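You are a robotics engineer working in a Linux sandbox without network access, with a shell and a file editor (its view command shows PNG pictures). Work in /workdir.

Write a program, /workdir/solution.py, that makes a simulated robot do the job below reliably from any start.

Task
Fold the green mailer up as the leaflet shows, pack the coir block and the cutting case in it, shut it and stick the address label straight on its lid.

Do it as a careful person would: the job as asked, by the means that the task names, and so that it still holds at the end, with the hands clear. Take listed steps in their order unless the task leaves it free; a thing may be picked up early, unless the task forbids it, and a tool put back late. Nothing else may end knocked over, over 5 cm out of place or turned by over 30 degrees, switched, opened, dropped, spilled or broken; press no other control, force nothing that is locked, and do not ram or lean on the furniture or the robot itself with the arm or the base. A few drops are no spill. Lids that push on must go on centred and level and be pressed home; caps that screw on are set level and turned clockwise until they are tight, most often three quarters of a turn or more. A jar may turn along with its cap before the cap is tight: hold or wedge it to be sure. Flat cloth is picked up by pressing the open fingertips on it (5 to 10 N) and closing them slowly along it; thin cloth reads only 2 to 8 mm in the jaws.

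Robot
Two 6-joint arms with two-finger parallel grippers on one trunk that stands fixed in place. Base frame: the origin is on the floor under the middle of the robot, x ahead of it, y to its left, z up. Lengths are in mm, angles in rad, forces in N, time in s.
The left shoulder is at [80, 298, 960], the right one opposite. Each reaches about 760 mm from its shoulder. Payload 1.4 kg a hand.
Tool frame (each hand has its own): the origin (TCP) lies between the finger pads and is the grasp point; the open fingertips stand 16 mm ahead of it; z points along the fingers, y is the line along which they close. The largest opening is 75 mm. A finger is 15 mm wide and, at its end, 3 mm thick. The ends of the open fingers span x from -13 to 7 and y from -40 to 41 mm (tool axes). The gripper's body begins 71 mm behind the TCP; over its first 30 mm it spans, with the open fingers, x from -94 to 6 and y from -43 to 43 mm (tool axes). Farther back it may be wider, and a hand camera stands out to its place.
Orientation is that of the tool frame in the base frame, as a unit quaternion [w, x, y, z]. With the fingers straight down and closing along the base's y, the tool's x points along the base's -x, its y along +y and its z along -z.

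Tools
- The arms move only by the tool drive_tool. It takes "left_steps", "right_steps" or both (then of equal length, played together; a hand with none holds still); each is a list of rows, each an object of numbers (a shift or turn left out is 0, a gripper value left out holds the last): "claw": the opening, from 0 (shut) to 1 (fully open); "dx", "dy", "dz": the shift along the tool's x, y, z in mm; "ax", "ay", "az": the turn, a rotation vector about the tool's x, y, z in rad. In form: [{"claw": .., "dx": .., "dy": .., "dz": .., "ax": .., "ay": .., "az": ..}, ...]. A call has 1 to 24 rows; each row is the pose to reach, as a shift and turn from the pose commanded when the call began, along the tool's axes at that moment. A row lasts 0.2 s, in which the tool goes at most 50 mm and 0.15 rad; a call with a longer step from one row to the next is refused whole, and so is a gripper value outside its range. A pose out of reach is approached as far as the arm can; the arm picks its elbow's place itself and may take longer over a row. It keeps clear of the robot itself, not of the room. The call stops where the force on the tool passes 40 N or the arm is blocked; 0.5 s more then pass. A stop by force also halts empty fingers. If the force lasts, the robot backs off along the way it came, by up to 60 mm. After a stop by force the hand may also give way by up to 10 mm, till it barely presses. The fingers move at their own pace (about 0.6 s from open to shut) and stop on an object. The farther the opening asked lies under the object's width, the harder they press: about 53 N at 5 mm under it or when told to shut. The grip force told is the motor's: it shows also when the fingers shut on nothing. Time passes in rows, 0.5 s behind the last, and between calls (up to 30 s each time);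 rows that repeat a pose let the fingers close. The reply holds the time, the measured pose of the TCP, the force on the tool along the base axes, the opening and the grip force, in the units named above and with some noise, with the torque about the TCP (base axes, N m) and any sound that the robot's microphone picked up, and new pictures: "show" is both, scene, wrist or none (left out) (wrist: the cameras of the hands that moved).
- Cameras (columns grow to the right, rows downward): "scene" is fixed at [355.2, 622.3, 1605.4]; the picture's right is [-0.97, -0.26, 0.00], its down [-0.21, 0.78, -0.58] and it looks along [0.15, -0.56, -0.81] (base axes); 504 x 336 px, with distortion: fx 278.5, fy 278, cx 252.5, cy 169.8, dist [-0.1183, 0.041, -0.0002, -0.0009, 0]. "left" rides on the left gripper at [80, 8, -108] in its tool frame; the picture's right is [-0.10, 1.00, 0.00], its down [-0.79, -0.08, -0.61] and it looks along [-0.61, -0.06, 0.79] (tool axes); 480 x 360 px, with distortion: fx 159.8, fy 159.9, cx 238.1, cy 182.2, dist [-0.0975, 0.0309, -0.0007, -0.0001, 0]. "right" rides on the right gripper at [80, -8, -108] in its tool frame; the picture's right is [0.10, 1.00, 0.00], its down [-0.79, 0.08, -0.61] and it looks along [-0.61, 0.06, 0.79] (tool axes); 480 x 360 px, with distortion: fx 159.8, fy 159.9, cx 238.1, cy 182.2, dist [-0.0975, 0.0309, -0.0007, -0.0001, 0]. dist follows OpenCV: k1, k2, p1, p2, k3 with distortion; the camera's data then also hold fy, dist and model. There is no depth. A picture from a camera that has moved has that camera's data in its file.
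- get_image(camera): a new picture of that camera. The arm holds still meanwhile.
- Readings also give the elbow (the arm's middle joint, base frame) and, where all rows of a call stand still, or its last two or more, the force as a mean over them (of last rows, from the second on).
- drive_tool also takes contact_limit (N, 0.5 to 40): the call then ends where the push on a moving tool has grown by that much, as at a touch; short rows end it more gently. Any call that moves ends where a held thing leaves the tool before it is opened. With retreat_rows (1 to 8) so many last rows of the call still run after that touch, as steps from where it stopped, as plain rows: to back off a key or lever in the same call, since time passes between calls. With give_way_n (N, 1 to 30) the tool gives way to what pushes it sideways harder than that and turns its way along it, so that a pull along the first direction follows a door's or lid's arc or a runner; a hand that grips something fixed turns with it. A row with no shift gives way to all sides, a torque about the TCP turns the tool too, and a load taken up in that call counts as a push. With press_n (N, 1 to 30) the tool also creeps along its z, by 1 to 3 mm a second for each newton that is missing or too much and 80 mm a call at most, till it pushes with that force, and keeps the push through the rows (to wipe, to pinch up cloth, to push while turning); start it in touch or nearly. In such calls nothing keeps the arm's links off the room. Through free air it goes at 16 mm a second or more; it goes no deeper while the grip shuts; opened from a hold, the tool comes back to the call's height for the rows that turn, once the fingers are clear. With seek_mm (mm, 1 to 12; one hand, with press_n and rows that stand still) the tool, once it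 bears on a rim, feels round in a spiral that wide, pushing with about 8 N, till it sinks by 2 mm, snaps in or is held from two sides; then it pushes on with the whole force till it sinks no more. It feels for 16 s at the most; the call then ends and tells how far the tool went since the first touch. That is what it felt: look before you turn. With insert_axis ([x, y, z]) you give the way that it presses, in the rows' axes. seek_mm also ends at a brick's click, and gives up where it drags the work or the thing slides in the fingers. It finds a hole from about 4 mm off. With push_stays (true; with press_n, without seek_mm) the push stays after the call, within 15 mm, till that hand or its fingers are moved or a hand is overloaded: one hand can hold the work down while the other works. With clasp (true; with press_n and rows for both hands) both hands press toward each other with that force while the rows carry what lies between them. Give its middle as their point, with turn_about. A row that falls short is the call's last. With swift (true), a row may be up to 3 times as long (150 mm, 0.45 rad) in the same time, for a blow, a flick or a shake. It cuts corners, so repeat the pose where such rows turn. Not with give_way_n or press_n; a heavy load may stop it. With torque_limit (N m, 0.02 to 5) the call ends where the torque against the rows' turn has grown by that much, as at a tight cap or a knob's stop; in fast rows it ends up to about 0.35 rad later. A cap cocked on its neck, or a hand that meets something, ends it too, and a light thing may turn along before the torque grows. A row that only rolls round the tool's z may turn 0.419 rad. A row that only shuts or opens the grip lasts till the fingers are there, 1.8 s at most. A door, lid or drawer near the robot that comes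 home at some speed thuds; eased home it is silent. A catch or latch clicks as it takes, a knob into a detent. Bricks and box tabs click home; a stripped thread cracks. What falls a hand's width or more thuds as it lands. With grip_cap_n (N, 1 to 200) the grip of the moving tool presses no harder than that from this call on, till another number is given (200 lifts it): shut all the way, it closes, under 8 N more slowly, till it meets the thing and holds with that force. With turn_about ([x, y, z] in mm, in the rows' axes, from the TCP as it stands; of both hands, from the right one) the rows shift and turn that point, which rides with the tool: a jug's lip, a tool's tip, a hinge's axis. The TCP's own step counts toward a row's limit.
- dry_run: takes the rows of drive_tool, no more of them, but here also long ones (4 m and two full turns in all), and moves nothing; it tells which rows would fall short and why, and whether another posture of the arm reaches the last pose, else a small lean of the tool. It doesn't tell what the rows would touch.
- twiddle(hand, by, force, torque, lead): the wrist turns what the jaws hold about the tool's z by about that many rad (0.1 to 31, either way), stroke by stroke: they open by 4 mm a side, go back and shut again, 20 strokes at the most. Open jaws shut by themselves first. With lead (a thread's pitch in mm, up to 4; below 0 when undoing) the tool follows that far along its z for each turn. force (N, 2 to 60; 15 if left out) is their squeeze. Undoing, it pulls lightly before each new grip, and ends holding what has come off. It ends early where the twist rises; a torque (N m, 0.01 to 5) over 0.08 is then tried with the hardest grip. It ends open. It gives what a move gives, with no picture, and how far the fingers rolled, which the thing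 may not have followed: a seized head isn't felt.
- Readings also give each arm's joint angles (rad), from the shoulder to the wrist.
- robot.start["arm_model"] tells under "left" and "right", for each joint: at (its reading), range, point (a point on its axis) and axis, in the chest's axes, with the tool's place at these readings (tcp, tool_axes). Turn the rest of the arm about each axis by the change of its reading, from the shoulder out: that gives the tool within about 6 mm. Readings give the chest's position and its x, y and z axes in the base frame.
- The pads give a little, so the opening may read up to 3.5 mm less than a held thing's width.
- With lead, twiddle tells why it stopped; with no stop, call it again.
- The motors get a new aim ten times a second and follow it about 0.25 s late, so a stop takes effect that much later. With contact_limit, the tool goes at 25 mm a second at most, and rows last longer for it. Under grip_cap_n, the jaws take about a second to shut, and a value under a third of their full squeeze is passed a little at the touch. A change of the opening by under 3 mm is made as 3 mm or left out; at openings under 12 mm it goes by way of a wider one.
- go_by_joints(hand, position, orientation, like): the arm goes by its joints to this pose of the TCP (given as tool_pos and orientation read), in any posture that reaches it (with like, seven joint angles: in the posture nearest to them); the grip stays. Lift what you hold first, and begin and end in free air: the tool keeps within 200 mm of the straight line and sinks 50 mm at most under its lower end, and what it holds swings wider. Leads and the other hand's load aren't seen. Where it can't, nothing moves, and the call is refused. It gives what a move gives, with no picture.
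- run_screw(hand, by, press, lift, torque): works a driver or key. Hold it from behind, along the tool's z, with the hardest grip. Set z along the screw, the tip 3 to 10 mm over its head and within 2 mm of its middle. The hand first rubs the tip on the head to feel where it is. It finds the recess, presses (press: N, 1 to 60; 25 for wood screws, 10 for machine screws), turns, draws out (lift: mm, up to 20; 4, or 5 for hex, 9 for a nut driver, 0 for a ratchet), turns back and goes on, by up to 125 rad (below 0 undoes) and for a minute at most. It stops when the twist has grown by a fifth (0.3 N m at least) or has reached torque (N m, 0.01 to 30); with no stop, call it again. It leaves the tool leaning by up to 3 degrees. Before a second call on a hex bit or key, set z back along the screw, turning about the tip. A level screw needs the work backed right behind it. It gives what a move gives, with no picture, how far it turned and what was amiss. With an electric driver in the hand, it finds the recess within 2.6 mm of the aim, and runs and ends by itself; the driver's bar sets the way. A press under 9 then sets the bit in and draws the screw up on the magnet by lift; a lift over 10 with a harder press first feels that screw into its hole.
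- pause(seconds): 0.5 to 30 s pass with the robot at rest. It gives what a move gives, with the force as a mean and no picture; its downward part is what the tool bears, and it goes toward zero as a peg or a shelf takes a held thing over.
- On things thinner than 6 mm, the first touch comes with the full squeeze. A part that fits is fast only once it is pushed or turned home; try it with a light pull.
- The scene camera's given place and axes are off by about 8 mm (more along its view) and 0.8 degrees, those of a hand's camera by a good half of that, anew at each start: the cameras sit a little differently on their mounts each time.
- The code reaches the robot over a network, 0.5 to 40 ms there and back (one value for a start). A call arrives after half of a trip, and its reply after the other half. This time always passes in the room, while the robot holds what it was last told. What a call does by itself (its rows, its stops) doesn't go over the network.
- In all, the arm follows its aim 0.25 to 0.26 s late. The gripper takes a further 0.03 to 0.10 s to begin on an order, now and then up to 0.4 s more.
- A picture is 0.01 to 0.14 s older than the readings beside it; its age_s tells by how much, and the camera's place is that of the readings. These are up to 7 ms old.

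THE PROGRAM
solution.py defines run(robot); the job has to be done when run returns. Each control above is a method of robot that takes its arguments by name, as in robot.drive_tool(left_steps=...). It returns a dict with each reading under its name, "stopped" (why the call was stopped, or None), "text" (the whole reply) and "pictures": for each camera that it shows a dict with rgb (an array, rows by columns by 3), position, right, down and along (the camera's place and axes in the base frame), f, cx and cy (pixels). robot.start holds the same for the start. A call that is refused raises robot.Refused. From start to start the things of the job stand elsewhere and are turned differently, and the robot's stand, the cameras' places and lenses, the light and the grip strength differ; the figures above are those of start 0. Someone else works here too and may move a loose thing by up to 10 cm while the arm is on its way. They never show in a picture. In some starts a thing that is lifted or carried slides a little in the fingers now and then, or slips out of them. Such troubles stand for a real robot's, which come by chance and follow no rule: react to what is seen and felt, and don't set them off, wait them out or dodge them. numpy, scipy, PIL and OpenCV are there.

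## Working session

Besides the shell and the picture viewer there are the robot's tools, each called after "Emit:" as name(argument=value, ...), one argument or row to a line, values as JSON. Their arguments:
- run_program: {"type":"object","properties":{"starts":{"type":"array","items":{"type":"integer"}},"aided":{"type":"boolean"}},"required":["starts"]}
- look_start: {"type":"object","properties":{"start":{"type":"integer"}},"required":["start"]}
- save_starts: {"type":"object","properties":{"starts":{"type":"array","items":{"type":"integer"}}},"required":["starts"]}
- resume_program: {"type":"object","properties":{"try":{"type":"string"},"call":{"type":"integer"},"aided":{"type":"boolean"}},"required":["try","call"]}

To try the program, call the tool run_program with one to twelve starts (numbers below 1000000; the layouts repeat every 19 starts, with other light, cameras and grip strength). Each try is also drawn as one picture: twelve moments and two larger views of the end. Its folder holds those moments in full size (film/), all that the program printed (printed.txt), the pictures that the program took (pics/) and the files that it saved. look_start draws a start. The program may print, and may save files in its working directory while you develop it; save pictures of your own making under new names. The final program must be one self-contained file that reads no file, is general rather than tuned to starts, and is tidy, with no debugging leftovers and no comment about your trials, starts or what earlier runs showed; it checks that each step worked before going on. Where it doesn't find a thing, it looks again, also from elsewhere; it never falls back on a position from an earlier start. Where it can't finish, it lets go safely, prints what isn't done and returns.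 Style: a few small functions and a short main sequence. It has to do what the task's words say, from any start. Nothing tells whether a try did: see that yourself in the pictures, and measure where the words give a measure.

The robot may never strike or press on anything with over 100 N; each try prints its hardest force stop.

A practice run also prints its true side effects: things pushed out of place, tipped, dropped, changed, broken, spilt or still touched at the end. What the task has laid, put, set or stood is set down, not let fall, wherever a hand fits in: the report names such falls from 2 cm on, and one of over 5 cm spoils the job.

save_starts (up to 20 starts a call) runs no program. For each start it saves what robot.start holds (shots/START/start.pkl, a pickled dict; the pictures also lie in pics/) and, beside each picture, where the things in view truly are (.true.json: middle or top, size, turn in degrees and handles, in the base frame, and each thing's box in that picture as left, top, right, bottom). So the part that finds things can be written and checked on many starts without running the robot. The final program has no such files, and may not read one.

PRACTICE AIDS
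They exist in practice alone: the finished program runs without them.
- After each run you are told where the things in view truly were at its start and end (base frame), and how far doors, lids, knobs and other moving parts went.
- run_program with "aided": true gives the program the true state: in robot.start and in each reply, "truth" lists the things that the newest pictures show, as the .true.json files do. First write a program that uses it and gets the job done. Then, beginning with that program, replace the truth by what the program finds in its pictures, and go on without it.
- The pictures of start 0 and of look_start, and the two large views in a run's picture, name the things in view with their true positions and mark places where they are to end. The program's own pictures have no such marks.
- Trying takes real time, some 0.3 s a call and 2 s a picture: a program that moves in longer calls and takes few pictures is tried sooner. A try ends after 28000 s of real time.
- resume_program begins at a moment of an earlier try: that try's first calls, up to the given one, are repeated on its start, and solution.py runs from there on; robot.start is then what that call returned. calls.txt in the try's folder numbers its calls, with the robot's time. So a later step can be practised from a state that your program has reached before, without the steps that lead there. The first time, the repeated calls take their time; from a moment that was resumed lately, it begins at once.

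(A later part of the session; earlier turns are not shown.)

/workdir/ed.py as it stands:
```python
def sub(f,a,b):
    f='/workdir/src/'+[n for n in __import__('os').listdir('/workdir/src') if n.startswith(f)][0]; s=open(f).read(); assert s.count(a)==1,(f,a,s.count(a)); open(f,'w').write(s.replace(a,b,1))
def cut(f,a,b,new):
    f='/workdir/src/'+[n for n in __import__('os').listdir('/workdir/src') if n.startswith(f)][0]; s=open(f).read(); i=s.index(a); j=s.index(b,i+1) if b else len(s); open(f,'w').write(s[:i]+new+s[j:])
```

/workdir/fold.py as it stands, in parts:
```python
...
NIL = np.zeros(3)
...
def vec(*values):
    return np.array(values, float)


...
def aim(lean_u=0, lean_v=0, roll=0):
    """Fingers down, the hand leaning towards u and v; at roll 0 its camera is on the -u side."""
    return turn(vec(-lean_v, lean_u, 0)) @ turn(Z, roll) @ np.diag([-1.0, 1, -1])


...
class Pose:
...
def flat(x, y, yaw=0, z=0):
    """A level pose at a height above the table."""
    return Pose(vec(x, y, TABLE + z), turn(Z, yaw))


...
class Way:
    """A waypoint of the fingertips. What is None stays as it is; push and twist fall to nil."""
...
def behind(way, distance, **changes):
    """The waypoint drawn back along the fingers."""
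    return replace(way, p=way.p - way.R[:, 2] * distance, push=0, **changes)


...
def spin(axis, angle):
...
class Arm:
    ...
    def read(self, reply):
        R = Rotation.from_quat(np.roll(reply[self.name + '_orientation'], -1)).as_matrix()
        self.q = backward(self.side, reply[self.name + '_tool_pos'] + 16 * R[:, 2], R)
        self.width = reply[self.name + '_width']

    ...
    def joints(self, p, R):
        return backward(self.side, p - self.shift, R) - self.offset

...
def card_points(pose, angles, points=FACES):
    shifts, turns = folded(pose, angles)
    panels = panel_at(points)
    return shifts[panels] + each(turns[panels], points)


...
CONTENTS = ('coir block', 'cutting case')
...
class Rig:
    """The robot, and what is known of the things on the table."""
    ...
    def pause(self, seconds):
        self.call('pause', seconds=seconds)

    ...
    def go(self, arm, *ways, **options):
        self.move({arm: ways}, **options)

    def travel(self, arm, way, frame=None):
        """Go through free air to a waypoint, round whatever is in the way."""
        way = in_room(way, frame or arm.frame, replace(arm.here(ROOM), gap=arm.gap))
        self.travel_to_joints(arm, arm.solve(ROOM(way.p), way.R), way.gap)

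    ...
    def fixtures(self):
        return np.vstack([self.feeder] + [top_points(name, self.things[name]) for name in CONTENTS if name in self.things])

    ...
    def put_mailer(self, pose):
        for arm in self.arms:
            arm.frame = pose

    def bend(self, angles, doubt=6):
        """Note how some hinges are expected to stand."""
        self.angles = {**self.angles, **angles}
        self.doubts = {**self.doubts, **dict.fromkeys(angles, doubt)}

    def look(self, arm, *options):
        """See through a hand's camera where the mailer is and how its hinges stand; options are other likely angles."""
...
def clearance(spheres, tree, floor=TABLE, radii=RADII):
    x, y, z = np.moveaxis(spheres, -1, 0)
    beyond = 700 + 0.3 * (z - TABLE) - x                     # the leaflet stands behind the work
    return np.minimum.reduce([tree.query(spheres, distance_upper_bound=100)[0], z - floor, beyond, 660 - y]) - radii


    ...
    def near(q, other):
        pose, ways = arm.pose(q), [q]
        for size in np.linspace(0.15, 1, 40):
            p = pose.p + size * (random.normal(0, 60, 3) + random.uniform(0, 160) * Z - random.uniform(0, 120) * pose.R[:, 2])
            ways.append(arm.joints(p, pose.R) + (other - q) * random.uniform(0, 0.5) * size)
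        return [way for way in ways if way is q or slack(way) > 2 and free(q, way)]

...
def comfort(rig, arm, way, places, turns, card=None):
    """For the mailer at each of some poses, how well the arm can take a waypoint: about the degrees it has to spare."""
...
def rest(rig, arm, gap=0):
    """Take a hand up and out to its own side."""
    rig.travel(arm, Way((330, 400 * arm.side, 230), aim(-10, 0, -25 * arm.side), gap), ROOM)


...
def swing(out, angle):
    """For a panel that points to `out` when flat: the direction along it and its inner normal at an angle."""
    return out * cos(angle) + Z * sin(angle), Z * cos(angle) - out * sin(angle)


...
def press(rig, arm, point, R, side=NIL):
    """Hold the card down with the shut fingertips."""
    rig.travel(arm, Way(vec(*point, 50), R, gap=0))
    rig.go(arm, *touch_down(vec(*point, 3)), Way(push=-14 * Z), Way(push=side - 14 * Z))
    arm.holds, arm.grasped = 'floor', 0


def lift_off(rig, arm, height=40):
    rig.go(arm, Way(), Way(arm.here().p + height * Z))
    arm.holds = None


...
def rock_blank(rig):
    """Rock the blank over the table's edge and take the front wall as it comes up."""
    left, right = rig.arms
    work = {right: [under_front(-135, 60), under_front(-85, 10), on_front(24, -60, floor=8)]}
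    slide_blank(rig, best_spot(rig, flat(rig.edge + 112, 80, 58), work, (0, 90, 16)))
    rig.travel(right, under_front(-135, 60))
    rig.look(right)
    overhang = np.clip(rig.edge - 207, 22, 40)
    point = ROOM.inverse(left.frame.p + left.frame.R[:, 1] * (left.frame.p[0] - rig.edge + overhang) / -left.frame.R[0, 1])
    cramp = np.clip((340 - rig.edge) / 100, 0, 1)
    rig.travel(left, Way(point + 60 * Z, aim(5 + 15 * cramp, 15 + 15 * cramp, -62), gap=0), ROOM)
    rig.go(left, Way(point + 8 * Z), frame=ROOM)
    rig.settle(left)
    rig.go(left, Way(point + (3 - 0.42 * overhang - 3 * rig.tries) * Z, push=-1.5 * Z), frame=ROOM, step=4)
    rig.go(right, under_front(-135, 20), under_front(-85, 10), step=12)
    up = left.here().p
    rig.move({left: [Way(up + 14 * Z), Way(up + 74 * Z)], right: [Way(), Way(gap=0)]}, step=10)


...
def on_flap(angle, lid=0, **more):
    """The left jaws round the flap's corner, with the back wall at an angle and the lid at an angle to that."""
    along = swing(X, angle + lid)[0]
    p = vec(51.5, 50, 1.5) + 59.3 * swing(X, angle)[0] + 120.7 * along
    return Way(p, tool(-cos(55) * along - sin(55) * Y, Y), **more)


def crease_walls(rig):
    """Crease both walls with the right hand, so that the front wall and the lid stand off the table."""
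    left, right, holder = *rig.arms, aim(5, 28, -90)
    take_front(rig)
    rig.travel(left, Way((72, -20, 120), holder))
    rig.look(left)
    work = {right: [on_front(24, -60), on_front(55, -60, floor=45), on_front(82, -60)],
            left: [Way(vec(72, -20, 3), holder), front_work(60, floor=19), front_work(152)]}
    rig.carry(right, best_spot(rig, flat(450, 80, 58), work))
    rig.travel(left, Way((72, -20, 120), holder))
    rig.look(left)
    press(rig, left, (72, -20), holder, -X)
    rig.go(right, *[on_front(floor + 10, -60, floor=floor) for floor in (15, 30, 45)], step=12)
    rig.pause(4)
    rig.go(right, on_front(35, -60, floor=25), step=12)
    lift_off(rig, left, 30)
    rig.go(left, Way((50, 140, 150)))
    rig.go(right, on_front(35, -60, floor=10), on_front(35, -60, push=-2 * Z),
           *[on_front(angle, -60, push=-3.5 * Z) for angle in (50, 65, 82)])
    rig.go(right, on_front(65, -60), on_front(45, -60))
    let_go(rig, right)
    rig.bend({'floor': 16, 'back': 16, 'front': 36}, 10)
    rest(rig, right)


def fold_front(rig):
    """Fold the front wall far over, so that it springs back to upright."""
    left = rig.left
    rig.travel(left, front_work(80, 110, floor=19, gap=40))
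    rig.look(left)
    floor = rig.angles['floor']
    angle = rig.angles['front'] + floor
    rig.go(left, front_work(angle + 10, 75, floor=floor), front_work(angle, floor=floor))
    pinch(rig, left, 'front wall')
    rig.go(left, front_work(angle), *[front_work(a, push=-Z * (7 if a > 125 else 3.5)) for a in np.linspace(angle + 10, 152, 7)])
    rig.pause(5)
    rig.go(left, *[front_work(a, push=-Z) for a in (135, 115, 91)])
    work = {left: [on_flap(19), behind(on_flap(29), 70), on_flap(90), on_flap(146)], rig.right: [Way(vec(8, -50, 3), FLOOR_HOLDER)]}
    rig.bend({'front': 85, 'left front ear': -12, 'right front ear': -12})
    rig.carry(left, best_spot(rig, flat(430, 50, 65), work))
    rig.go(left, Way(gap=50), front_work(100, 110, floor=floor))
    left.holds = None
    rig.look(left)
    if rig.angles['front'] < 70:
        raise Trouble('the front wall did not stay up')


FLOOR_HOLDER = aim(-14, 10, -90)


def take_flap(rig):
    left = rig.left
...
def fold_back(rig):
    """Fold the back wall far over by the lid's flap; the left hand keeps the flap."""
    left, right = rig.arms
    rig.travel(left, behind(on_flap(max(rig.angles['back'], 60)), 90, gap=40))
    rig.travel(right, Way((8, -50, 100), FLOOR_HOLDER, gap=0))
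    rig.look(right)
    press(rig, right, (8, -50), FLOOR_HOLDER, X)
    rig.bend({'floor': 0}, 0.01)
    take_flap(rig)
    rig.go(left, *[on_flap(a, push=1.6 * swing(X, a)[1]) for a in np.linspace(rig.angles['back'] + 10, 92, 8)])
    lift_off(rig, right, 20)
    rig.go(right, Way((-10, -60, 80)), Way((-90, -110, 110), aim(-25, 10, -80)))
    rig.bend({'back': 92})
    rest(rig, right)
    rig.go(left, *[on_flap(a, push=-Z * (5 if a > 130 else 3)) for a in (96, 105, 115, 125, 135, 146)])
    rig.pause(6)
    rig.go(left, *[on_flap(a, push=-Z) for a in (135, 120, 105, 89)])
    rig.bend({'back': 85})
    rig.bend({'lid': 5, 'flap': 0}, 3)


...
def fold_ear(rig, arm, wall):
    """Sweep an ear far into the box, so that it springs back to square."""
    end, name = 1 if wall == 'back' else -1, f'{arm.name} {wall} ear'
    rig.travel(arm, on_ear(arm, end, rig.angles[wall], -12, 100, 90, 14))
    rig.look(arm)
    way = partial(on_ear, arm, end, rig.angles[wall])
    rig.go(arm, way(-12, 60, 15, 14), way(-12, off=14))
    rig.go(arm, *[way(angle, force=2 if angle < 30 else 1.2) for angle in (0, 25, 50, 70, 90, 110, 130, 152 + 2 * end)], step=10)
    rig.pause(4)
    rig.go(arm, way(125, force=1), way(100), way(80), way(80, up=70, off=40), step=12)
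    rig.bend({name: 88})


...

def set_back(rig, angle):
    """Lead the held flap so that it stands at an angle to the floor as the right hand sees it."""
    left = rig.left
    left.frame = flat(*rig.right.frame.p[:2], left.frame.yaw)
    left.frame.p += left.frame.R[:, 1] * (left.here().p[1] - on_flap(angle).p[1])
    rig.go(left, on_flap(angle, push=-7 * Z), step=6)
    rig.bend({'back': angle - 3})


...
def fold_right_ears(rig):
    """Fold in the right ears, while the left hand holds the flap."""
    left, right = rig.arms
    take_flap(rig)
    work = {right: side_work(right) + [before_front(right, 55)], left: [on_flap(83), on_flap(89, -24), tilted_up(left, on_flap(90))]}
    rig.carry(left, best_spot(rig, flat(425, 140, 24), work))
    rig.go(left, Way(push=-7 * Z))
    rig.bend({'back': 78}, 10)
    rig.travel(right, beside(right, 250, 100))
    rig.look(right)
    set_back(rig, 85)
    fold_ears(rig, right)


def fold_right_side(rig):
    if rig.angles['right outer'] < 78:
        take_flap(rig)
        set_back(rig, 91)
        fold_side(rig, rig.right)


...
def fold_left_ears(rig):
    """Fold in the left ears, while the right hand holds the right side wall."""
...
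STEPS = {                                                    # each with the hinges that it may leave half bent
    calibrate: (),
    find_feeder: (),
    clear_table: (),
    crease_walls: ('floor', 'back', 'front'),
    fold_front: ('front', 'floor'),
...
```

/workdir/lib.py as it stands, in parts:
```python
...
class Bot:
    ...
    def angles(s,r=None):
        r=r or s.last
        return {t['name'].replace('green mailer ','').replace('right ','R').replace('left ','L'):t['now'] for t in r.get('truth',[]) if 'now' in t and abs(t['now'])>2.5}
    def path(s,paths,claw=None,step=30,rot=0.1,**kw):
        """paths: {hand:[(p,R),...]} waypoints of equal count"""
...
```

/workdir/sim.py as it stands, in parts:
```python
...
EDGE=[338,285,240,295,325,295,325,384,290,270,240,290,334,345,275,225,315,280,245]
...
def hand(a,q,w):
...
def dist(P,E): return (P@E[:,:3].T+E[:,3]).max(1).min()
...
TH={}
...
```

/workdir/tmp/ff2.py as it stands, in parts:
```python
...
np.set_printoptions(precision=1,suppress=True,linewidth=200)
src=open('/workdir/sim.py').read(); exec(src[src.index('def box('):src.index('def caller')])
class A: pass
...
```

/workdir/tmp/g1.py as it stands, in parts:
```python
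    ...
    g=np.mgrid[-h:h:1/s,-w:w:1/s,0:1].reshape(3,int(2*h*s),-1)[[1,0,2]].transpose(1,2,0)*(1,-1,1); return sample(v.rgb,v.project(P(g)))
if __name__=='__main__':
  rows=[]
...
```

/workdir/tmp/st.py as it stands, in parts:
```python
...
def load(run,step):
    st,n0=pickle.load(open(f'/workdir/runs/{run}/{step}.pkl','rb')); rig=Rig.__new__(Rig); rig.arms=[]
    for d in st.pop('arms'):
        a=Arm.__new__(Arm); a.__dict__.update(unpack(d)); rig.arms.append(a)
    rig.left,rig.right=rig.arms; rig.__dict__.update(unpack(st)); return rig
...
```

```bash
cd /workdir && cat sim.py simhooks.py | head -150; sed -n 1,75p src/3_vision.py
```

```text
#!/usr/bin/env python3
"""offline rehearsal: sim.py layouts [from-step] [-v]; perfect perception, random joint offsets; reports tight margins"""
import sys,pickle,json,os; sys.path.insert(0,'/workdir')
import fold
from fold import *
from scipy.spatial import ConvexHull
np.set_printoptions(precision=1,suppress=True,linewidth=200)
EDGE=[338,285,240,295,325,295,325,384,290,270,240,290,334,345,275,225,315,280,245]
def box(x,y,h): return np.array([(a,b,-c) for a in x for b in y for c in h],float)
NAMES='tip+ fin+ tip- fin- plate motor cam stalk wrist fore'.split()
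def hand(a,q,w):
    out=[]
    for g in (1,-1):
        f=lambda h,x,t: box((x,5),(g*w/2,g*(w/2+t)),(h,))
        out+=[np.vstack([f(0,-6,2.5),f(22,-24,5.5)]),np.vstack([f(22,-24,5.5),f(45,-48,15),f(65,-72,23),f(77,-95,23)])]
    out+=[box((-98,6),(-43,43),(77,100)),box((-72,-16),(-28,28),(100,225)),box((65,100),(-18,18),(112,152)),box((-16,70),(-5,5),(130,140))]
    p,R,P,A=forward(a.side,q+a.offset); Hs=[p+H@R.T for H in out]
    def ring(c,n):
        e=unit(np.cross(n,(.3,.5,.8))); f=np.cross(n,e); return np.array([c+32*(e*cos(t)+f*sin(t)) for t in range(0,360,45)])
    cube=lambda c,r: c+r*np.array([(x,y,z) for x in(-1,1) for y in(-1,1) for z in(-1,1)])
    Hs+=[np.vstack([ring(P[4]+A[4]*25,A[4]),ring(P[4]-A[4]*98,A[4])]),np.vstack([cube(P[3],28),cube(P[2],28)])]
    return [H+a.shift for H in Hs]
def dense(H):
    i,j=np.triu_indices(len(H),1); return np.vstack([H[i]+(H[j]-H[i])*t for t in (0,.33,.67,1)])
def dist(P,E): return (P@E[:,:3].T+E[:,3]).max(1).min()
def caller():
    f=sys._getframe(2); n=[]
    while f and len(n)<2:
        if f.f_code.co_name not in('play','move','go','travel_to_joints','<listcomp>'): n.append(f'{f.f_code.co_name}:{f.f_lineno}')
        f=f.f_back
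    return '<'.join(n)
V='-v' in sys.argv; args=[a for a in sys.argv[1:] if a!='-v']; ON=[False]; WORST={}
def play(rig,plans,**k):
    N=len(next(iter(plans.values()))); who=caller(); rep={}
    def note(k,v,tag=''): rep[k]=min(rep.get(k,(1e9,'')),(v,tag))
    if ON[0]:
      fix=rig.fixtures(); card=card_points(rig.left.frame,rig.angles); pan=panel_at(FACES)[card[:,2]>742]; card=card[card[:,2]>742]
      for i in list(range(0,N,3))+[N-1]:
        st={a:(plans[a][i][0],plans[a][i][3]) if a in plans else (a.wanted,a.gap) for a in rig.arms}; H={a:hand(a,*st[a]) for a in st}
        for a in plans:
            E=[ConvexHull(h).equations for h in H[a]]; O=np.vstack([dense(h) for h in H[rig.other(a)]]); n=a.name[0]
            note('gap',min(dist(O,e) for e in E)); note(n+'slack',slack(st[a][0]),f'j{np.minimum(st[a][0]-LOWEST,HIGHEST-st[a][0]).argmin()}'); note(n+'trunk',trunk_room(a.side,st[a][0]))
            note(n+'low',min(h[:,2].min() for h in H[a][4:])-735)
            for nm,e in zip(NAMES,E):
                note(n+'fix',dist(fix,e),nm)
                if len(card) and (not a.holds or nm[:3] not in('tip','fin')) and nm[:3]!='tip': d=(card@e[:,:3].T+e[:,3]).max(1); note(n+'card',d.min()-1.5,nm+'/'+list(PANELS)[pan[d.argmin()]])
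      lim=dict(gap=25,slack=3,trunk=15,low=15,fix=12,card=6 if V else -99)
      bad={k:v for k,v in rep.items() if v[0]<lim[k if k=='gap' else k[1:]]}
      if V: print('  ',who,N,*[f'{k}={v[0]:.0f}{v[1]}' for k,v in bad.items()])
      for k,v in bad.items(): WORST.setdefault((who,k),[]).append(f'{LAY}:{v[0]:.0f}{v[1]}')
    for a,p in plans.items():
        for row in p: a.command(*row)
        a.q=a.sent=a.wanted; a.drift=np.zeros(6); a.width=max(a.gap,8 if 'wing' in who or 'lock' in who else 2)
Rig.play=play; Rig.pause=lambda *a:None; Rig.look=lambda *a,**k:None; Rig.view=lambda *a:None; fold.check_held=lambda *a:None
TH={}
fold.search_thing=lambda v,name,*a:(TH[name],1)
_sd=fold.set_down
def sd(rig,name,pose,grip): _sd(rig,name,pose,grip); TH[name]=pose
fold.set_down=sd
_bs=fold.best_spot; SP=[]
def bs(*a,**k): r=_bs(*a,**k); SP.append(f'{r.p[0]:.0f},{r.p[1]:.0f},{r.yaw:.0f}'); return r
fold.best_spot=bs
if os.path.exists('/workdir/simhooks.py'): exec(open('/workdir/simhooks.py').read())
class Fake: pass
for LAY in (range(19) if args[0]=='all' else map(int,args[0].split(','))):
    r=Fake(); r.start=pickle.load(open(f'/workdir/shots/{LAY}/start.pkl','rb')); rig=Rig(r); T={}
    for c in('left','right','scene'):
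        j=json.load(open(f'/workdir/shots/{LAY}/pics/000_{c}.true.json')); T.update({t['name']:t for t in (j['things'] if isinstance(j,dict) else j)})
    lid=[8,-17,54,4,-71,6,15,10,9,59,-32,-4,-170,151,-55,4,-31,15,-2][LAY]; rig.put_mailer(flat(*T['green mailer']['centre'][:2],lid)); rig.edge=EDGE[LAY]; rig.end=525 if LAY==17 else 600
    for k in CONTENTS: TH[k]=flat(*T[k]['centre'][:2],T[k]['yaw'])
    t=T['address label']; TH['label']=flat(*t['centre'][:2],t['yaw']+90,75); rng=np.random.default_rng(LAY+int(os.environ.get('SEED',0))*100); SP.clear()
    for a in rig.arms:
        a.offset=rng.normal(size=6)*vec(.01,.01,.01,.055,.03,.045)*float(os.environ.get('OFF',1)); m=vec(450,150*a.side,800); a.shift=m-forward(a.side,backward(a.side,m,aim())+a.offset)[0]
    ON[0]=False; [rest(rig,a) for a in rig.arms]
    try:
        for s in list(STEPS)[1:]:
            ON[0]|=len(args)<2 or s.__name__==args[1]; s(rig)
    except Trouble as e:
        import traceback; print(LAY,'TROUBLE',e,[f'{f.name}:{f.lineno}' for f in traceback.extract_tb(e.__traceback__)[1:4]])
    if V or os.environ.get('SP'): print(LAY,EDGE[LAY],*SP)
if not V:
    for k,v in WORST.items(): print(*k,*v[:9])
Rig.heard=property(lambda s:'click',lambda s,v:None)
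def _pinch(rig,arm,part,t=2): rig.go(arm,Way(gap=0),Way()); arm.holds=part
fold.pinch=_pinch
def sd(rig,name,grip,pose): _sd(rig,name,grip,pose); TH[name]=pose
fold.set_down=sd
fold.search_thing=lambda v,name,g,*a:(TH.get(name,g),1)
_pl=fold.plan_label
fold.label_offset=lambda *a: Pose(NIL,np.eye(3))
def pl(rig,label):
    r=_pl(rig,label); SP.append(str(list(r.__dict__.values()))); right=rig.right; grip,lifts=r.peeling(); box=cKDTree(card_points(right.frame,rig.angles))
    if os.environ.get('LAB'): print(LAY,label.p[:2].round(),round(label.yaw),'box',right.frame.p[:2].round(),round(right.frame.yaw),SP[-1],np.array([ease(rig,right,w,label) for w in (grip,behind(grip,35),lifts[2],lifts[-1])]+[ease(rig,right,w,right.frame@r.place) for w in (r.laying(),behind(r.laying(30),45))]+[clearance(right.spheres(right.joints(label(grip.p),label.R@grip.R),20),box).min()]).round())
    return r
fold.plan_label=pl
_li=fold.look_inside
def li(rig,name,place): _li(rig,name,place); return None
fold.look_inside=li
fold.check_seat=lambda *a:None
CNT=[0]
def st(v,name,g,*a):
    if name=='packed cutting case':
        CNT[0]+=1; k=(CNT[0]-1)//2%3
        return Pose(g(vec((24,-20,0)[k],0,0)),g.R),1
    return TH.get(name,g),1
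fold.search_thing=st
# ---------------------------------------------------------------- the mailer's shape

def mirrored(half):
    return half + [(u, -v) for u, v in half[::-1]]


def blank_panels():
    """name: (parent, a point on the hinge, the hinge's axis, outline), all as the blank lies flat."""
    panels = {
        'floor': (None, (51.5, 0), (0, 1), mirrored([(-51.5, 95.7), (51.5, 95.7)])),
        'front': ('floor', (-51.5, 0), (0, 1),
                  mirrored([(-98.6, .1), (-103.4, 8.5), (-110, 10.5), (-110, 92.4), (-51.5, 92.4)])),
        'back': ('floor', (51.5, 0), (0, -1), mirrored([(51.5, 92.4), (110.8, 92.4)])),
        'lid': ('back', (110.8, 0), (0, -1), mirrored([(110.8, 85), (210.2, 85)])),
        'flap': ('lid', (210.2, 0), (0, -1), mirrored([(210.2, 80), (241.7, 80), (250.7, 77.6), (258.6, 71), (262.8, 60)]))}
    ear = [(54.5, 92.4), (108, 92.4), (106.3, 116), (92.3, 140), (58, 140), (55, 136)]
    for name, s in (('left ', 1), ('right ', -1)):
        for part, parent, outline in (
                ('front ear', 'front', [(-u, v) for u, v in ear]),
                ('back ear', 'back', ear),
                ('outer', 'floor', [(53, 95.7), (53, 154.8), (-53, 154.8), (-53, 95.7)]),
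                ('top', name + 'outer', [(49.5, 154.8), (49.2, 161.7), (-49.2, 161.7), (-49.5, 154.8)]),
                ('inner', name + 'top', [(49.2, 161.7), (46, 219), (9, 219), (9, 222), (-9, 222), (-9, 219),
                                         (-46, 219), (-49.2, 161.7)]),
                ('wing', 'lid', [(112, 85), (118.6, 103.4), (131.7, 118.3), (154.3, 134.3), (186, 134.3), (203, 85)])):
            panels[name + part] = (parent, (0, s * outline[0][1]), (s, 0), [(u, s * v) for u, v in outline])
    return panels


def panel_map():
    """The number of the panel (from 1) at each millimetre of the flat blank."""
    grid = np.zeros((600, 600), np.uint8)
    for k, panel in enumerate(PANELS.values()):
        cv2.fillPoly(grid, [np.int32((np.array(panel[3])[:, ::-1] + 300) * 16)], k + 1, shift=4)
    return grid


def panel_at(points):
    cells = np.clip(np.rint(points[..., :2]) + 300, 0, 599).astype(int)
    return PANEL_MAP[cells[..., 0], cells[..., 1]].astype(int) - 1


def panel_rims():
    """Points round each panel, their outward normals and their panel's number."""
    rims = []
    for k, panel in enumerate(PANELS.values()):
        corners = np.array(panel[3], np.float32)
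        hand = np.sign(cv2.contourArea(corners, True))
        for a, b in zip(corners, np.roll(corners, -1, 0)):
            count = int(norm(b - a) / 5)
            rims += [(*(a + (b - a) * (i + .5) / count), 0, *np.cross(unit(vec(*(b - a), 0)), Z * hand), k)
                     for i in range(count)]
    rims = np.array(rims)
    return rims[:, :3], rims[:, 3:6], rims[:, 6].astype(int)


def lineage(name):
    return [name] + lineage(PANELS[name][0]) if name else []


PANELS = blank_panels()
PANEL_MAP = panel_map()
RIM, RIM_OUT, RIM_PANEL = panel_rims()
HINGES = np.array([[(*panel[1], 1.5), (*panel[2], 0)] for panel in PANELS.values()])
CARRIES = np.array([[hinge in lineage(name) for hinge in PANELS] for name in PANELS])
FACES = np.mgrid[-108:263:12, -216:217:12, 1.5:2].reshape(3, -1).T
FACES = FACES[panel_at(FACES) >= 0]


def folded(pose, angles):
    """Shift and turn that take each panel from the flat blank to where it is.

    The floor's angle is that by which it stands off the table, about the back wall's hinge."""
    poses = {None: pose}
    for (name, panel), (point, axis) in zip(PANELS.items(), HINGES):
```

```bash
cd /workdir && sed -n '/===== fold_right_side/,$p' runs/105_start46/log.txt | grep -vE 'options|withdraw|release' | sed -E 's/ (front|Lfear):[-0-9]+(\/[-0-9?]+)?//g' | cut -c1-170 | sed -n '14,80p'
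```

```text
TROUBLE the right side panel did not come up fold_right_side:1491 fold_side:1467 roll_side:1407
188 LOOK review r 0.97/172 [320 205   1] 36.1 tilt [-0.3 -0.4] err [-0.5  3. ] -0.0 back:79/? lid:5/4 Rfear:88/86 Rbear:87/38 Rtop:26/26 Rinner:3/-1
189 LOOK review r 0.96/174 [320 205   1] 36.0 tilt [-0.3 -0.4] err [-0.6  3. ] -0.1 back:79/? lid:5/4 Rfear:88/86 Rbear:87/38 Rtop:27/26
190 LOOK review r 0.96/174 [320 205   1] 36.1 tilt [-0.3 -0.4] err [-0.6  3. ] -0.0 back:79/? lid:5/4 Rfear:88/86 Rbear:87/38 Rtop:28/26
191 LOOK review r 0.96/173 [320 205   1] 36.0 tilt [-0.2 -0.4] err [-0.7  3. ] -0.0 back:79/? lid:6/4 Rfear:88/86 Rbear:87/38 Rtop:29/26
192 LOOK review r 0.96/174 [320 205   1] 36.0 tilt [-0.3 -0.3] err [-0.7  2.8] -0.1 back:80/? lid:5/4 Rfear:88/86 Rbear:87/38 Rtop:30/26
195 LOOK take_flap l 0.85/153 [322 202   0] 35.9 tilt [-0.4  0.2] err [1.4 0.1] -0.1 back:79/80 lid:6/4 Rfear:88/? Rbear:87/? Rtop:28/?
197 take_flap l [ 75  50 180] d [0 1 0] 
198 pinch l [ 75  50 180] d [-1  1 -2] w 2.1 
199 set_back l [ 48  50 181] d [-1  3 -4] w 2.1 
201 LOOK roll_side r 0.87/181 [317 205   1] 36.3 tilt [0.4 0. ] err [-1.   3.7] 0.2 back:89/89 lid:3/4 Rfear:88/86 Rbear:87/38 Rtop:35/26 Rinner:-9/-1
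202 raise_side l [ 48  76 213] d [ 3  3 -4] w 2.1 
203 raise_side r [  -5 -200   10] d [-1  0 -2] 
204 raise_side l [ 48  50 181] d [-2 -1 -2] w 2.1 
205 raise_side l [ 48  50 181] d [-2  1 -4] w 2.1 
206 LOOK raise_side r 0.82/171 [313 200   2] 36.3 tilt [ 0.5 -0. ] err [-2.4  2.9] 0.3 back:87/88 lid:4/3 Rfear:88/86 Rbear:86/38 Rtop:4/26 Rinner:4/0
207 set_back l [ 48  50 181] d [-1  1 -3] w 2.1 
208 raise_side r [  -5 -109  107] d [-2 10  3] 
209 raise_side r [  5 -93  83] d [-15   8 -15] 
210 raise_side r [ 26 -88  55] d [-21  -6 -23] 
211 LOOK roll_side r 0.89/148 [315 202   2] 36.2 tilt [ 0.2 -0.5] err [0.2 5.1] 0.2 back:90/90 lid:3/4 flap:-4/-3 Rfear:88/86 Rbear:86/38 Rtop:25/27 Rinner:5/-0
TROUBLE the right side panel did not come up fold_right_side:1491 fold_side:1467 roll_side:1407
222 LOOK review r 0.95/158 [311 200   2] 38.7 tilt [-0.1 -0.5] err [-0.7  3.4] -0.2 back:80/? lid:5/4 flap:-4/-1 Rfear:88/86 Rbear:86/38 Rtop:26/27 Rinner:3/-0
223 LOOK review r 0.96/160 [312 200   1] 38.5 tilt [-0.5 -0.3] err [-0.   3.5] -0.4 back:79/? lid:6/4 flap:-4/-1 Rfear:88/86 Rbear:86/38 Rtop:27/27
224 LOOK review r 0.96/160 [312 200   1] 38.5 tilt [-0.5 -0.4] err [-0.   3.5] -0.4 back:79/? lid:6/4 flap:-4/-1 Rfear:88/86 Rbear:86/38 Rtop:29/27
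225 LOOK review r 0.95/156 [312 200   1] 38.7 tilt [-0.3 -0.4] err [-0.4  3.5] -0.3 back:78/? lid:7/4 flap:-4/-1 Rfear:88/86 Rbear:86/38 Rtop:30/27
226 LOOK review r 0.95/156 [312 200   1] 38.7 tilt [-0.3 -0.4] err [-0.3  3.4] -0.3 back:79/? lid:6/4 flap:-4/-1 Rfear:88/86 Rbear:86/38 Rtop:30/27
229 LOOK take_flap l 0.87/151 [312 199   1] 38.7 tilt [-0.5  0.3] err [-0.5  2.6] -0.3 back:78/80 lid:8/4 flap:-4/-1 Rfear:87/? Rbear:86/? Rtop:29/?
231 take_flap l [ 73  50 180] d [-2 -2 -1] 
232 pinch l [ 73  50 180] d [-2 -2 -3] w 2.1 
233 set_back l [ 48  50 181] d [-3  2 -3] w 2.1 
235 LOOK roll_side r 0.88/183 [305 201   1] 38.8 tilt [0.5 0.2] err [0.2 3.2] -0.1 back:90/89 lid:4/4 flap:-4/-2 Rfear:87/86 Rbear:86/38 Rtop:37/27
236 raise_side l [ 48  76 213] d [ 0  2 -3] w 2.1 
237 raise_side r [  -5 -200   10] d [ 0  1 -1] 
238 raise_side l [ 48  50 181] d [-2  0 -1] w 2.1 
239 raise_side l [ 48  50 181] d [-1  2 -4] w 2.1 
240 LOOK raise_side r 0.83/172 [301 197   1] 39.3 tilt [0.4 0.1] err [-2.4  2.7] 0.4 back:87/87 lid:4/3 Rfear:87/86 Rbear:86/38 Rtop:4/27 Rinner:4/0
241 set_back l [ 48  50 181] d [-1  2 -4] w 2.1 
242 raise_side r [  -5 -109  107] d [-2  9  3] 
243 raise_side r [  5 -93  83] d [-13   8 -15] 
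244 raise_side r [ 26 -88  55] d [-21  -6 -23] 
245 LOOK roll_side r 0.89/149 [302 198   2] 39.1 tilt [ 0.  -0.5] err [0.2 4.6] 0.1 back:90/89 lid:4/4 flap:-4/-3 Rfear:87/86 Rbear:86/38 Rtop:25/27 Rinner:5/-0
TROUBLE the right side panel did not come up fold_right_side:1491 fold_side:1467 roll_side:1407
255 LOOK review r 0.94/149 [297 197   1] 42.2 tilt [-0.1 -0.4] err [-1.8  3.8] 0.1 back:79/? lid:5/4 flap:-4/-1 Rfear:87/86 Rbear:86/38 Rtop:26/27
256 LOOK review r 0.93/145 [296 196   1] 42.3 tilt [-0.  -0.3] err [-2.2  3.6] 0.1 back:78/? lid:7/4 flap:-4/-1 Rfear:87/86 Rbear:86/38 Rtop:27/27
257 LOOK review r 0.92/147 [297 196   1] 42.2 tilt [-0.1 -0.2] err [-1.9  3.6] 0.0 back:78/? lid:7/4 flap:-4/-1 Rfear:87/86 Rbear:86/38 Rtop:28/27
258 LOOK review r 0.92/148 [297 196   1] 42.2 tilt [ 0.  -0.3] err [-2.1  3.6] 0.1 back:78/? lid:7/4 flap:-4/-1 Rfear:87/86 Rbear:86/38 Rtop:29/27
259 LOOK review r 0.95/149 [297 197   1] 42.3 tilt [-0.1 -0.4] err [-1.8  3.9] 0.2 back:78/? lid:6/4 flap:-4/-1 Rfear:87/86 Rbear:86/38 Rtop:29/27
262 LOOK take_flap l 0.88/157 [298 194   1] 42.3 tilt [-0.5  0.2] err [-0.9  1.7] 0.1 back:77/80 lid:9/4 flap:-5/-1 Rfear:86/? Rbear:86/? Rtop:28/?
264 take_flap l [ 75  50 180] d [-3  0 -2] 
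265 pinch l [ 75  50 180] d [-3  0 -3] w 2.1 
266 set_back l [ 48  50 181] d [-2  3 -3] w 2.1 
268 LOOK roll_side r 0.86/173 [293 196   1] 42.7 tilt [0.5 0.1] err [-0.7  3.2] 0.2 back:90/89 lid:4/4 Rfear:86/86 Rbear:86/38 Rtop:35/27
269 raise_side l [ 48  76 213] d [ 1  3 -5] w 2.1 
270 raise_side r [  -5 -200   10] d [-1  2 -1] 
271 raise_side l [ 48  50 181] d [ 0  0 -1] w 2.1 
272 raise_side l [ 48  50 181] d [ 0  2 -4] w 2.1 
273 LOOK raise_side r 0.83/169 [290 192   2] 42.9 tilt [0.6 0. ] err [-1.3  3.1] 0.3 back:88/87 lid:3/3 Rfear:86/86 Rbear:86/38 Rtop:4/27 Rinner:4/0
274 set_back l [ 48  50 181] d [-2  2 -3] w 2.1 
275 raise_side r [  -5 -109  107] d [-2 10  0] 
276 raise_side r [  5 -93  83] d [-16   8 -15] 
277 raise_side r [ 26 -88  55] d [-21  -5 -24] 
278 LOOK roll_side r 0.90/150 [291 194   2] 42.4 tilt [ 0.1 -0.5] err [-0.1  5.2] -0.2 back:90/90 lid:4/4 flap:-4/-3 Rfear:86/86 Rbear:86/38 Rtop:25/27 Rinner:5/-0
TROUBLE the right side panel did not come up fold_right_side:1491 fold_side:1467 roll_side:1407
288 LOOK review r 0.93/148 [290 192   2] 43.5 tilt [-0.3 -0.5] err [-0.1  3.6] -0.3 back:79/? lid:5/4 flap:-4/-1 Rfear:86/86 Rbear:86/38 Rtop:26/27
289 LOOK review r 0.91/146 [290 192   2] 43.5 tilt [-0.3 -0.5] err [0.2 3.7] -0.3 back:78/? lid:6/4 flap:-4/-1 Rfear:86/86 Rbear:86/38 Rtop:17/27 Rinner:12/-0
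290 LOOK review r 0.94/148 [290 192   2] 43.7 tilt [-0.2 -0.4] err [-0.1  3.8] -0.1 back:78/? lid:6/4 flap:-4/-1 Rfear:86/86 Rbear:86/38 Rtop:20/27 Rinner:9/-0
```

```bash
cd /workdir && cat > tmp/e.py <<'E'
from ed import *
sub('7', "FLOOR_HOLDER = aim(-14, 10, -90)\n\n\n", "")
sub('7', "def crease_walls(rig):", '''def on_side_panel(z, **more):
    """The right fingertips over the flat side panel, clear of the lid's swing."""
    return Way(vec(10, -196, z), aim(-33, 4), **more)


def crease_walls(rig):''')
sub('7', "rig.right: [Way(vec(8, -50, 3), FLOOR_HOLDER)]}", "rig.right: [on_side_panel(3), on_side_panel(100)]}")
cut('7', "    rig.travel(right, Way((8, -50, 100), FLOOR_HOLDER, gap=0))", None, '''    above = on_side_panel(100, gap=0)
    rig.travel(right, above)
    rig.look(right)
    press(rig, right, above.p[:2], above.R, X)
    rig.bend({'floor': 0}, 0.01)
    take_flap(rig)
    rig.go(left, *[on_flap(a, push=1.6 * swing(X, a)[1]) for a in np.linspace(rig.angles['back'] + 10, 105, 9)],
           *[on_flap(a, push=-Z * (5 if a > 130 else 3)) for a in (115, 125, 135, 146)])
    rig.pause(6)
    rig.go(left, *[on_flap(a, push=-Z) for a in (135, 120, 105, 89)])
    rig.bend({'back': 85})
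    rig.bend({'lid': 5, 'flap': 0}, 3)
    lift_off(rig, right, 60)
    rest(rig, right)


''')
sub('8_', "rig.go(left, on_flap(angle, push=-7 * Z), step=6)", "rig.go(left, on_flap(angle, push=-force * Z), step=6)")
sub('8_', "def set_back(rig, angle):", "def set_back(rig, angle, force=7):")
sub('8_', "    set_back(rig, 85)\n", "    set_back(rig, 88, 10)\n")
sub('8_', '''    rig.look(arm)
    if min(rig.angles[f'{arm.name} {wall} ear'] for wall in ('back', 'front')) < 76 - 4 * rig.tries:''', '''    ears = [f'{arm.name} {wall} ear' for wall in ('back', 'front')]
    rig.look(arm, *({ear: 40} for ear in ears))
    if min(rig.angles[ear] for ear in ears) < 76 - 4 * rig.tries:''')
sub('8_', '''def fold_right_side(rig):
    if rig''', '''def fold_right_side(rig):
    if rig.tries and rig.angles['right outer'] < 15:
        fold_right_ears(rig)
    if rig''')
sub('8_', '''    left, right = rig.arms
    if rig.angles['left outer'] < 78:''', '''    left, right = rig.arms
    if rig.tries and rig.angles['left outer'] < 15:
        fold_left_ears(rig)
    if rig.angles['left outer'] < 78:''')
E
PYTHONPATH=. python3 tmp/e.py && ./b 'stop="lean_lid_back"' && grep -n FLOOR_HOLDER src/*; sed -i 's/^        for s in list(STEPS)\[1:\]:/        for s in list(STEPS)[1:int(os.environ.get("UPTO",99))]:/' sim.py; (UPTO=6 SP=1 ./sim.py all fold_back; UPTO=6 ./sim.py 3,7,12 fold_back -v) 2>&1 | cut -c1-200
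```

```text
0 338 450,80,58 438,65,58 430,35,45
1 285 397,80,58 426,80,54 418,125,57
2 240 352,95,62 438,110,54 454,-10,53
3 295 407,65,62 450,80,58 454,35,61
4 325 437,125,58 450,125,46 466,-40,53
5 295 407,95,58 450,95,54 466,-25,57
6 325 437,110,54 426,110,54 466,35,53
7 384 496,80,58 462,65,54 454,35,49
8 290 402,80,62 438,95,58 418,95,53
9 270 382,80,58 438,80,58 466,-25,49
10 240 352,80,62 450,80,58 466,-10,49
11 290 402,80,58 438,80,54 430,80,53
12 334 446,80,58 450,80,58 466,5,53
13 345 457,110,50 426,95,54 454,50,53
14 275 387,80,58 450,80,58 454,-25,49
15 225 337,80,70 462,80,58 454,5,61
16 315 427,80,58 438,80,58 454,35,45
17 280 392,80,58 450,80,58 466,-40,53
18 245 357,140,74 450,140,58 466,80,53
travel:686<take_flap:1260 lslack 0:2j3 1:2j3 8:2j3
take_flap:1261<fold_back:1274 lslack 0:2j3 1:2j3 7:2j3 8:2j3 11:2j3 16:1j2 18:2j3
_pinch:2<take_flap:1262 lslack 0:2j4
press:1065<fold_back:1272 rfix 1:2cam 11:9cam
take_flap:1261<fold_back:1274 lfix 1:8plate
_pinch:2<take_flap:1262 lfix 1:8plate
fold_back:1275<<module>:77 ltrunk 1:15
lift_off:1070<fold_back:1281 rfix 1:2cam 11:9cam
   travel:686<fold_back:1268 17
   travel:686<fold_back:1270 23
   travel:686<press:1064 3
   press:1065<fold_back:1272 12 rcard=1fin-/right inner
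   travel:686<take_flap:1257 1
   travel:686<take_flap:1260 15
   take_flap:1261<fold_back:1274 5
   _pinch:2<take_flap:1262 3 lcard=-2fin+/flap
   fold_back:1275<<module>:77 27
   fold_back:1278<<module>:77 13
   lift_off:1070<fold_back:1281 8
   travel:686<rest:848 23
3 295 407,65,62 450,80,58 454,35,61
   travel:686<fold_back:1268 14
   travel:686<fold_back:1270 22
   travel:686<press:1064 2
   press:1065<fold_back:1272 12 rcard=1fin+/right inner
   travel:686<take_flap:1257 1
   travel:686<take_flap:1260 22
   take_flap:1261<fold_back:1274 5 lslack=2j3
   _pinch:2<take_flap:1262 3 lcard=-2fin+/flap
   fold_back:1275<<module>:77 27
   fold_back:1278<<module>:77 13
   lift_off:1070<fold_back:1281 8
   travel:686<rest:848 22
7 384 496,80,58 462,65,54 454,35,49
   travel:686<fold_back:1268 16
   travel:686<fold_back:1270 22
   travel:686<press:1064 3
   press:1065<fold_back:1272 12 rcard=1fin+/right inner
   travel:686<take_flap:1257 1
   travel:686<take_flap:1260 16
   take_flap:1261<fold_back:1274 5
   _pinch:2<take_flap:1262 3 lcard=-2fin+/flap
   fold_back:1275<<module>:77 27
   fold_back:1278<<module>:77 13
   lift_off:1070<fold_back:1281 8
   travel:686<rest:848 22
12 334 446,80,58 450,80,58 466,5,53
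```

```bash
cd /workdir && cat > tmp/holder.py <<'E'
import sys,os; sys.path.insert(0,'/workdir'); sys.argv=['x','0']
src=open('/workdir/sim.py').read().split("class Fake")[0]; exec(src)
from multiprocessing import Pool
class Fake: pass
rigs=[]
for LAY in range(19):
    r=Fake(); r.start=pickle.load(open(f'/workdir/shots/{LAY}/start.pkl','rb')); rig=Rig(r); T={}
    for c in('left','right','scene'):
        j=json.load(open(f'/workdir/shots/{LAY}/pics/000_{c}.true.json')); T.update({t['name']:t for t in (j['things'] if isinstance(j,dict) else j)})
    lid=[8,-17,54,4,-71,6,15,10,9,59,-32,-4,-170,151,-55,4,-31,15,-2][LAY]; rig.put_mailer(flat(*T['green mailer']['centre'][:2],lid)); rig.edge=EDGE[LAY]; rig.end=525 if LAY==17 else 600
    for k in CONTENTS: TH[k]=flat(*T[k]['centre'][:2],T[k]['yaw'])
    t=T['address label']; TH['label']=flat(*t['centre'][:2],t['yaw']+90,75)
    [rest(rig,a) for a in rig.arms]
    for s in list(STEPS)[1:3]: s(rig)
    rig.bend({'front': 85, 'left front ear': -12, 'right front ear': -12,'floor':16,'back':16})
    dx,dy,dyaw=60,90,20; near=flat(430,50,65)
    grid=np.mgrid[-dx:dx+1:12,-dy:dy+1:15,-dyaw:dyaw+1:4].reshape(3,-1).T
    places,turns=near.p+grid*vec(1,1,0),spin(2,np.radians(near.yaw+grid[:,2]))
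    card=card_points(Pose(NIL,np.eye(3)),rig.angles)[::2]; tree=cKDTree(card)
    sc=[comfort(rig,rig.left,w,places,turns,tree) for w in [on_flap(19),behind(on_flap(29),70),on_flap(90),on_flap(146)]]
    c=places[:,None]+card@turns.transpose(0,2,1); sc.append(clearance(c,cKDTree(rig.fixtures()),-np.inf,0).min(1)/2); sc.append(places[:,0]-rig.edge-60)
    base=np.min(sc,0); keep=np.argsort(-base)[:250]; rigs.append((rig,places[keep],turns[keep],base[keep],tree))
print('base',[round(min(b[3].max(),12)) for b in rigs])
ang={**rigs[0][0].angles,'floor':0}
sweepc=np.vstack([card_points(Pose(NIL,np.eye(3)),{**ang,'back':b,'lid':l}) for b,l in [(a,3) for a in range(20,140,6)]+[(139,10),(142,14)]]); sweepc=sweepc[sweepc[:,2]>8]
def ev(x):
    u,v,lu,lv,ro=x; w=Way(vec(u,v,3),aim(lu,lv,ro)); out=[];cl=[]
    for i,(rig,places,turns,base,tree) in enumerate(rigs):
        s=np.minimum(base,comfort(rig,rig.right,w,places,turns,tree)); k=s.argmax(); out.append(min(s[k],12))
        if i in(1,7,10):
            f=Pose(places[k],turns[k]); q=rig.right.joints(f(w.p),f.R@w.R); P=f(sweepc); cl.append(min(dist(P,ConvexHull(h).equations) for h in hand(rig.right,q,0)))
    return np.array(out),min(cl),x
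if __name__=='__main__':
    xs=[(u,v,lu,lv,ro) for u in(15,) for v in(-175,-198) for lu in(-45,-30,-15) for lv in(-10,5,20) for ro in(-135,-110,-90,-60,-30,0,30,60)]
    res=Pool(8).map(ev,xs)
    res=[r for r in res if r[1]>5]; res.sort(key=lambda r:-(r[0].min()+r[0].mean()))
    for o,c,x in res[:14]: print(x,round(c),o.min().round(1),o.mean().round(1),o.round().astype(int))
    print(ev((8,-50,-14,10,-90)),ev((10,-196,-33,4,0)))
E
time python3 tmp/holder.py
```

```text
base [12, 12, 12, 12, 12, 12, 12, 12, 12, 12, 12, 12, 12, 12, 12, 12, 12, 12, 12]
(15, -198, -45, 20, -60) 5 12 12.0 [12 12 12 12 12 12 12 12 12 12 12 12 12 12 12 12 12 12 12]
(15, -175, -45, 5, -60) 7 10.5 11.9 [12 10 12 12 12 12 12 12 11 12 12 12 12 12 12 12 12 12 12]
(15, -198, -45, 5, -60) 12 9.1 11.4 [11  9 12 12 12 12 12 12 10 12 12 11 12 12 12 12 12 12 12]
(15, -198, -45, 5, -30) 14 8.8 11.3 [11  9 12 12 12 12 12 12  9 12 12 11 12 12 12 12 12 12 11]
(15, -175, -45, -10, -60) 16 8.8 10.4 [10  9 11 11 11 11 11 11  9 11 11 10 11 11 11 11 11 11 10]
(15, -175, -45, -10, -90) 9 7.9 10.2 [ 9  8 11 11 11 11 11 11  8 11 11 11 11 11 11 11  9 11 11]
(15, -198, -45, 5, 0) 13 5.8 11.2 [10  6 12 12 12 12 12 12  8 12 12 12 12 12 12 12 12 12 10]
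(15, -175, -45, -10, -30) 16 6.7 10.1 [ 9  7 11 11 10 11 11 11  9 11 11  9 11 10 11 11 11 11  9]
(15, -175, -45, -10, -135) 13 4.1 10.2 [ 9  4 12 10 12 12 12 10  4 12 12 10 12 10 12 12 10 12 10]
(15, -175, -30, -10, -135) 8 4.6 9.2 [ 9  5 10 10 10 10 10  9  5 10 10 10 10 10 10 10  9 10  9]
(15, -198, -45, -10, -90) 14 4.3 9.3 [ 9  4 10  9 10 10 10 10  5 10 10 10 10 10 10 10  9 10 10]
(15, -175, -45, -10, -110) 10 3.8 9.7 [ 9  4 11 10 11 11 11 10  6 11 11 10 11 10 11 11 10 11 10]
(15, -198, -45, -10, -60) 20 2.4 9.3 [ 9  2 10 10 10 10 10 10  8 10 10  9 10 10 10 10 10 10  9]
(15, -198, -45, -10, -110) 14 2.2 8.8 [ 5  2 10  9 10 10 10 10  4 10 10 10 10 10 10 10  9 10 10]
(array([12, 12, 12, 12, 12, 12, 12, 12, 12, 12, 12, 12, 12, 12, 12, 12, 12, 12, 12]), np.float64(-26.87867806379336), (8, -50, -14, 10, -90)) (array([ 5. , -2.6, 11.2, 10.7, 11.2, 11.2,  9.9,  9.9, -1.5, 11.2, 10.7,  8.8, 10.7,  9.4, 11.2, 11.2, 10.7, 11.2,  8.8]), np.float64(12.922128969153619), (10, -196, -33, 4, 0))
real	0m32.676s
user	0m46.889s
sys	0m0.423s
```

```bash
cd /workdir && cat > tmp/e.py <<'E'
from ed import *
sub('7', "Way(vec(10, -196, z), aim(-33, 4), **more)", "Way(vec(15, -190, z), aim(-44, 2, -55), **more)")
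E
PYTHONPATH=. python3 tmp/e.py && ./b 'stop="lean_lid_back"' && (UPTO=7 SP=1 ./sim.py all fold_back) 2>&1 | cut -c1-200 | tail -22
```

```text
0 338 450,80,58 438,65,58 466,20,53 413,185,24
1 285 397,80,58 426,80,54 454,80,57 365,215,36
2 240 352,95,62 438,110,54 466,20,53 425,140,24
3 295 407,65,62 450,80,58 466,5,57 425,140,24
4 325 437,125,58 450,125,46 454,5,57 401,185,28
5 295 407,95,58 450,95,54 466,50,57 413,155,20
6 325 437,110,54 426,110,54 466,35,57 401,185,28
7 384 496,80,58 462,65,54 466,-10,53 449,140,24
8 290 402,80,62 438,95,58 442,50,65 377,215,36
9 270 382,80,58 438,80,58 466,20,53 413,140,24
10 240 352,80,62 450,80,58 466,5,53 425,140,24
11 290 402,80,58 438,80,54 466,20,49 365,185,24
12 334 446,80,58 450,80,58 466,35,57 425,140,24
13 345 457,110,50 426,95,54 466,20,57 413,200,28
14 275 387,80,58 450,80,58 442,20,57 413,140,28
15 225 337,80,70 462,80,58 454,50,61 425,140,24
16 315 427,80,58 438,80,58 466,20,53 425,140,24
17 280 392,80,58 450,80,58 466,-40,53 413,140,24
18 245 357,140,74 450,140,58 454,50,61 413,200,28
press:1065<fold_back:1272 rfix 1:8cam 8:8cam
lift_off:1070<fold_back:1281 rfix 1:8cam 8:8cam
```

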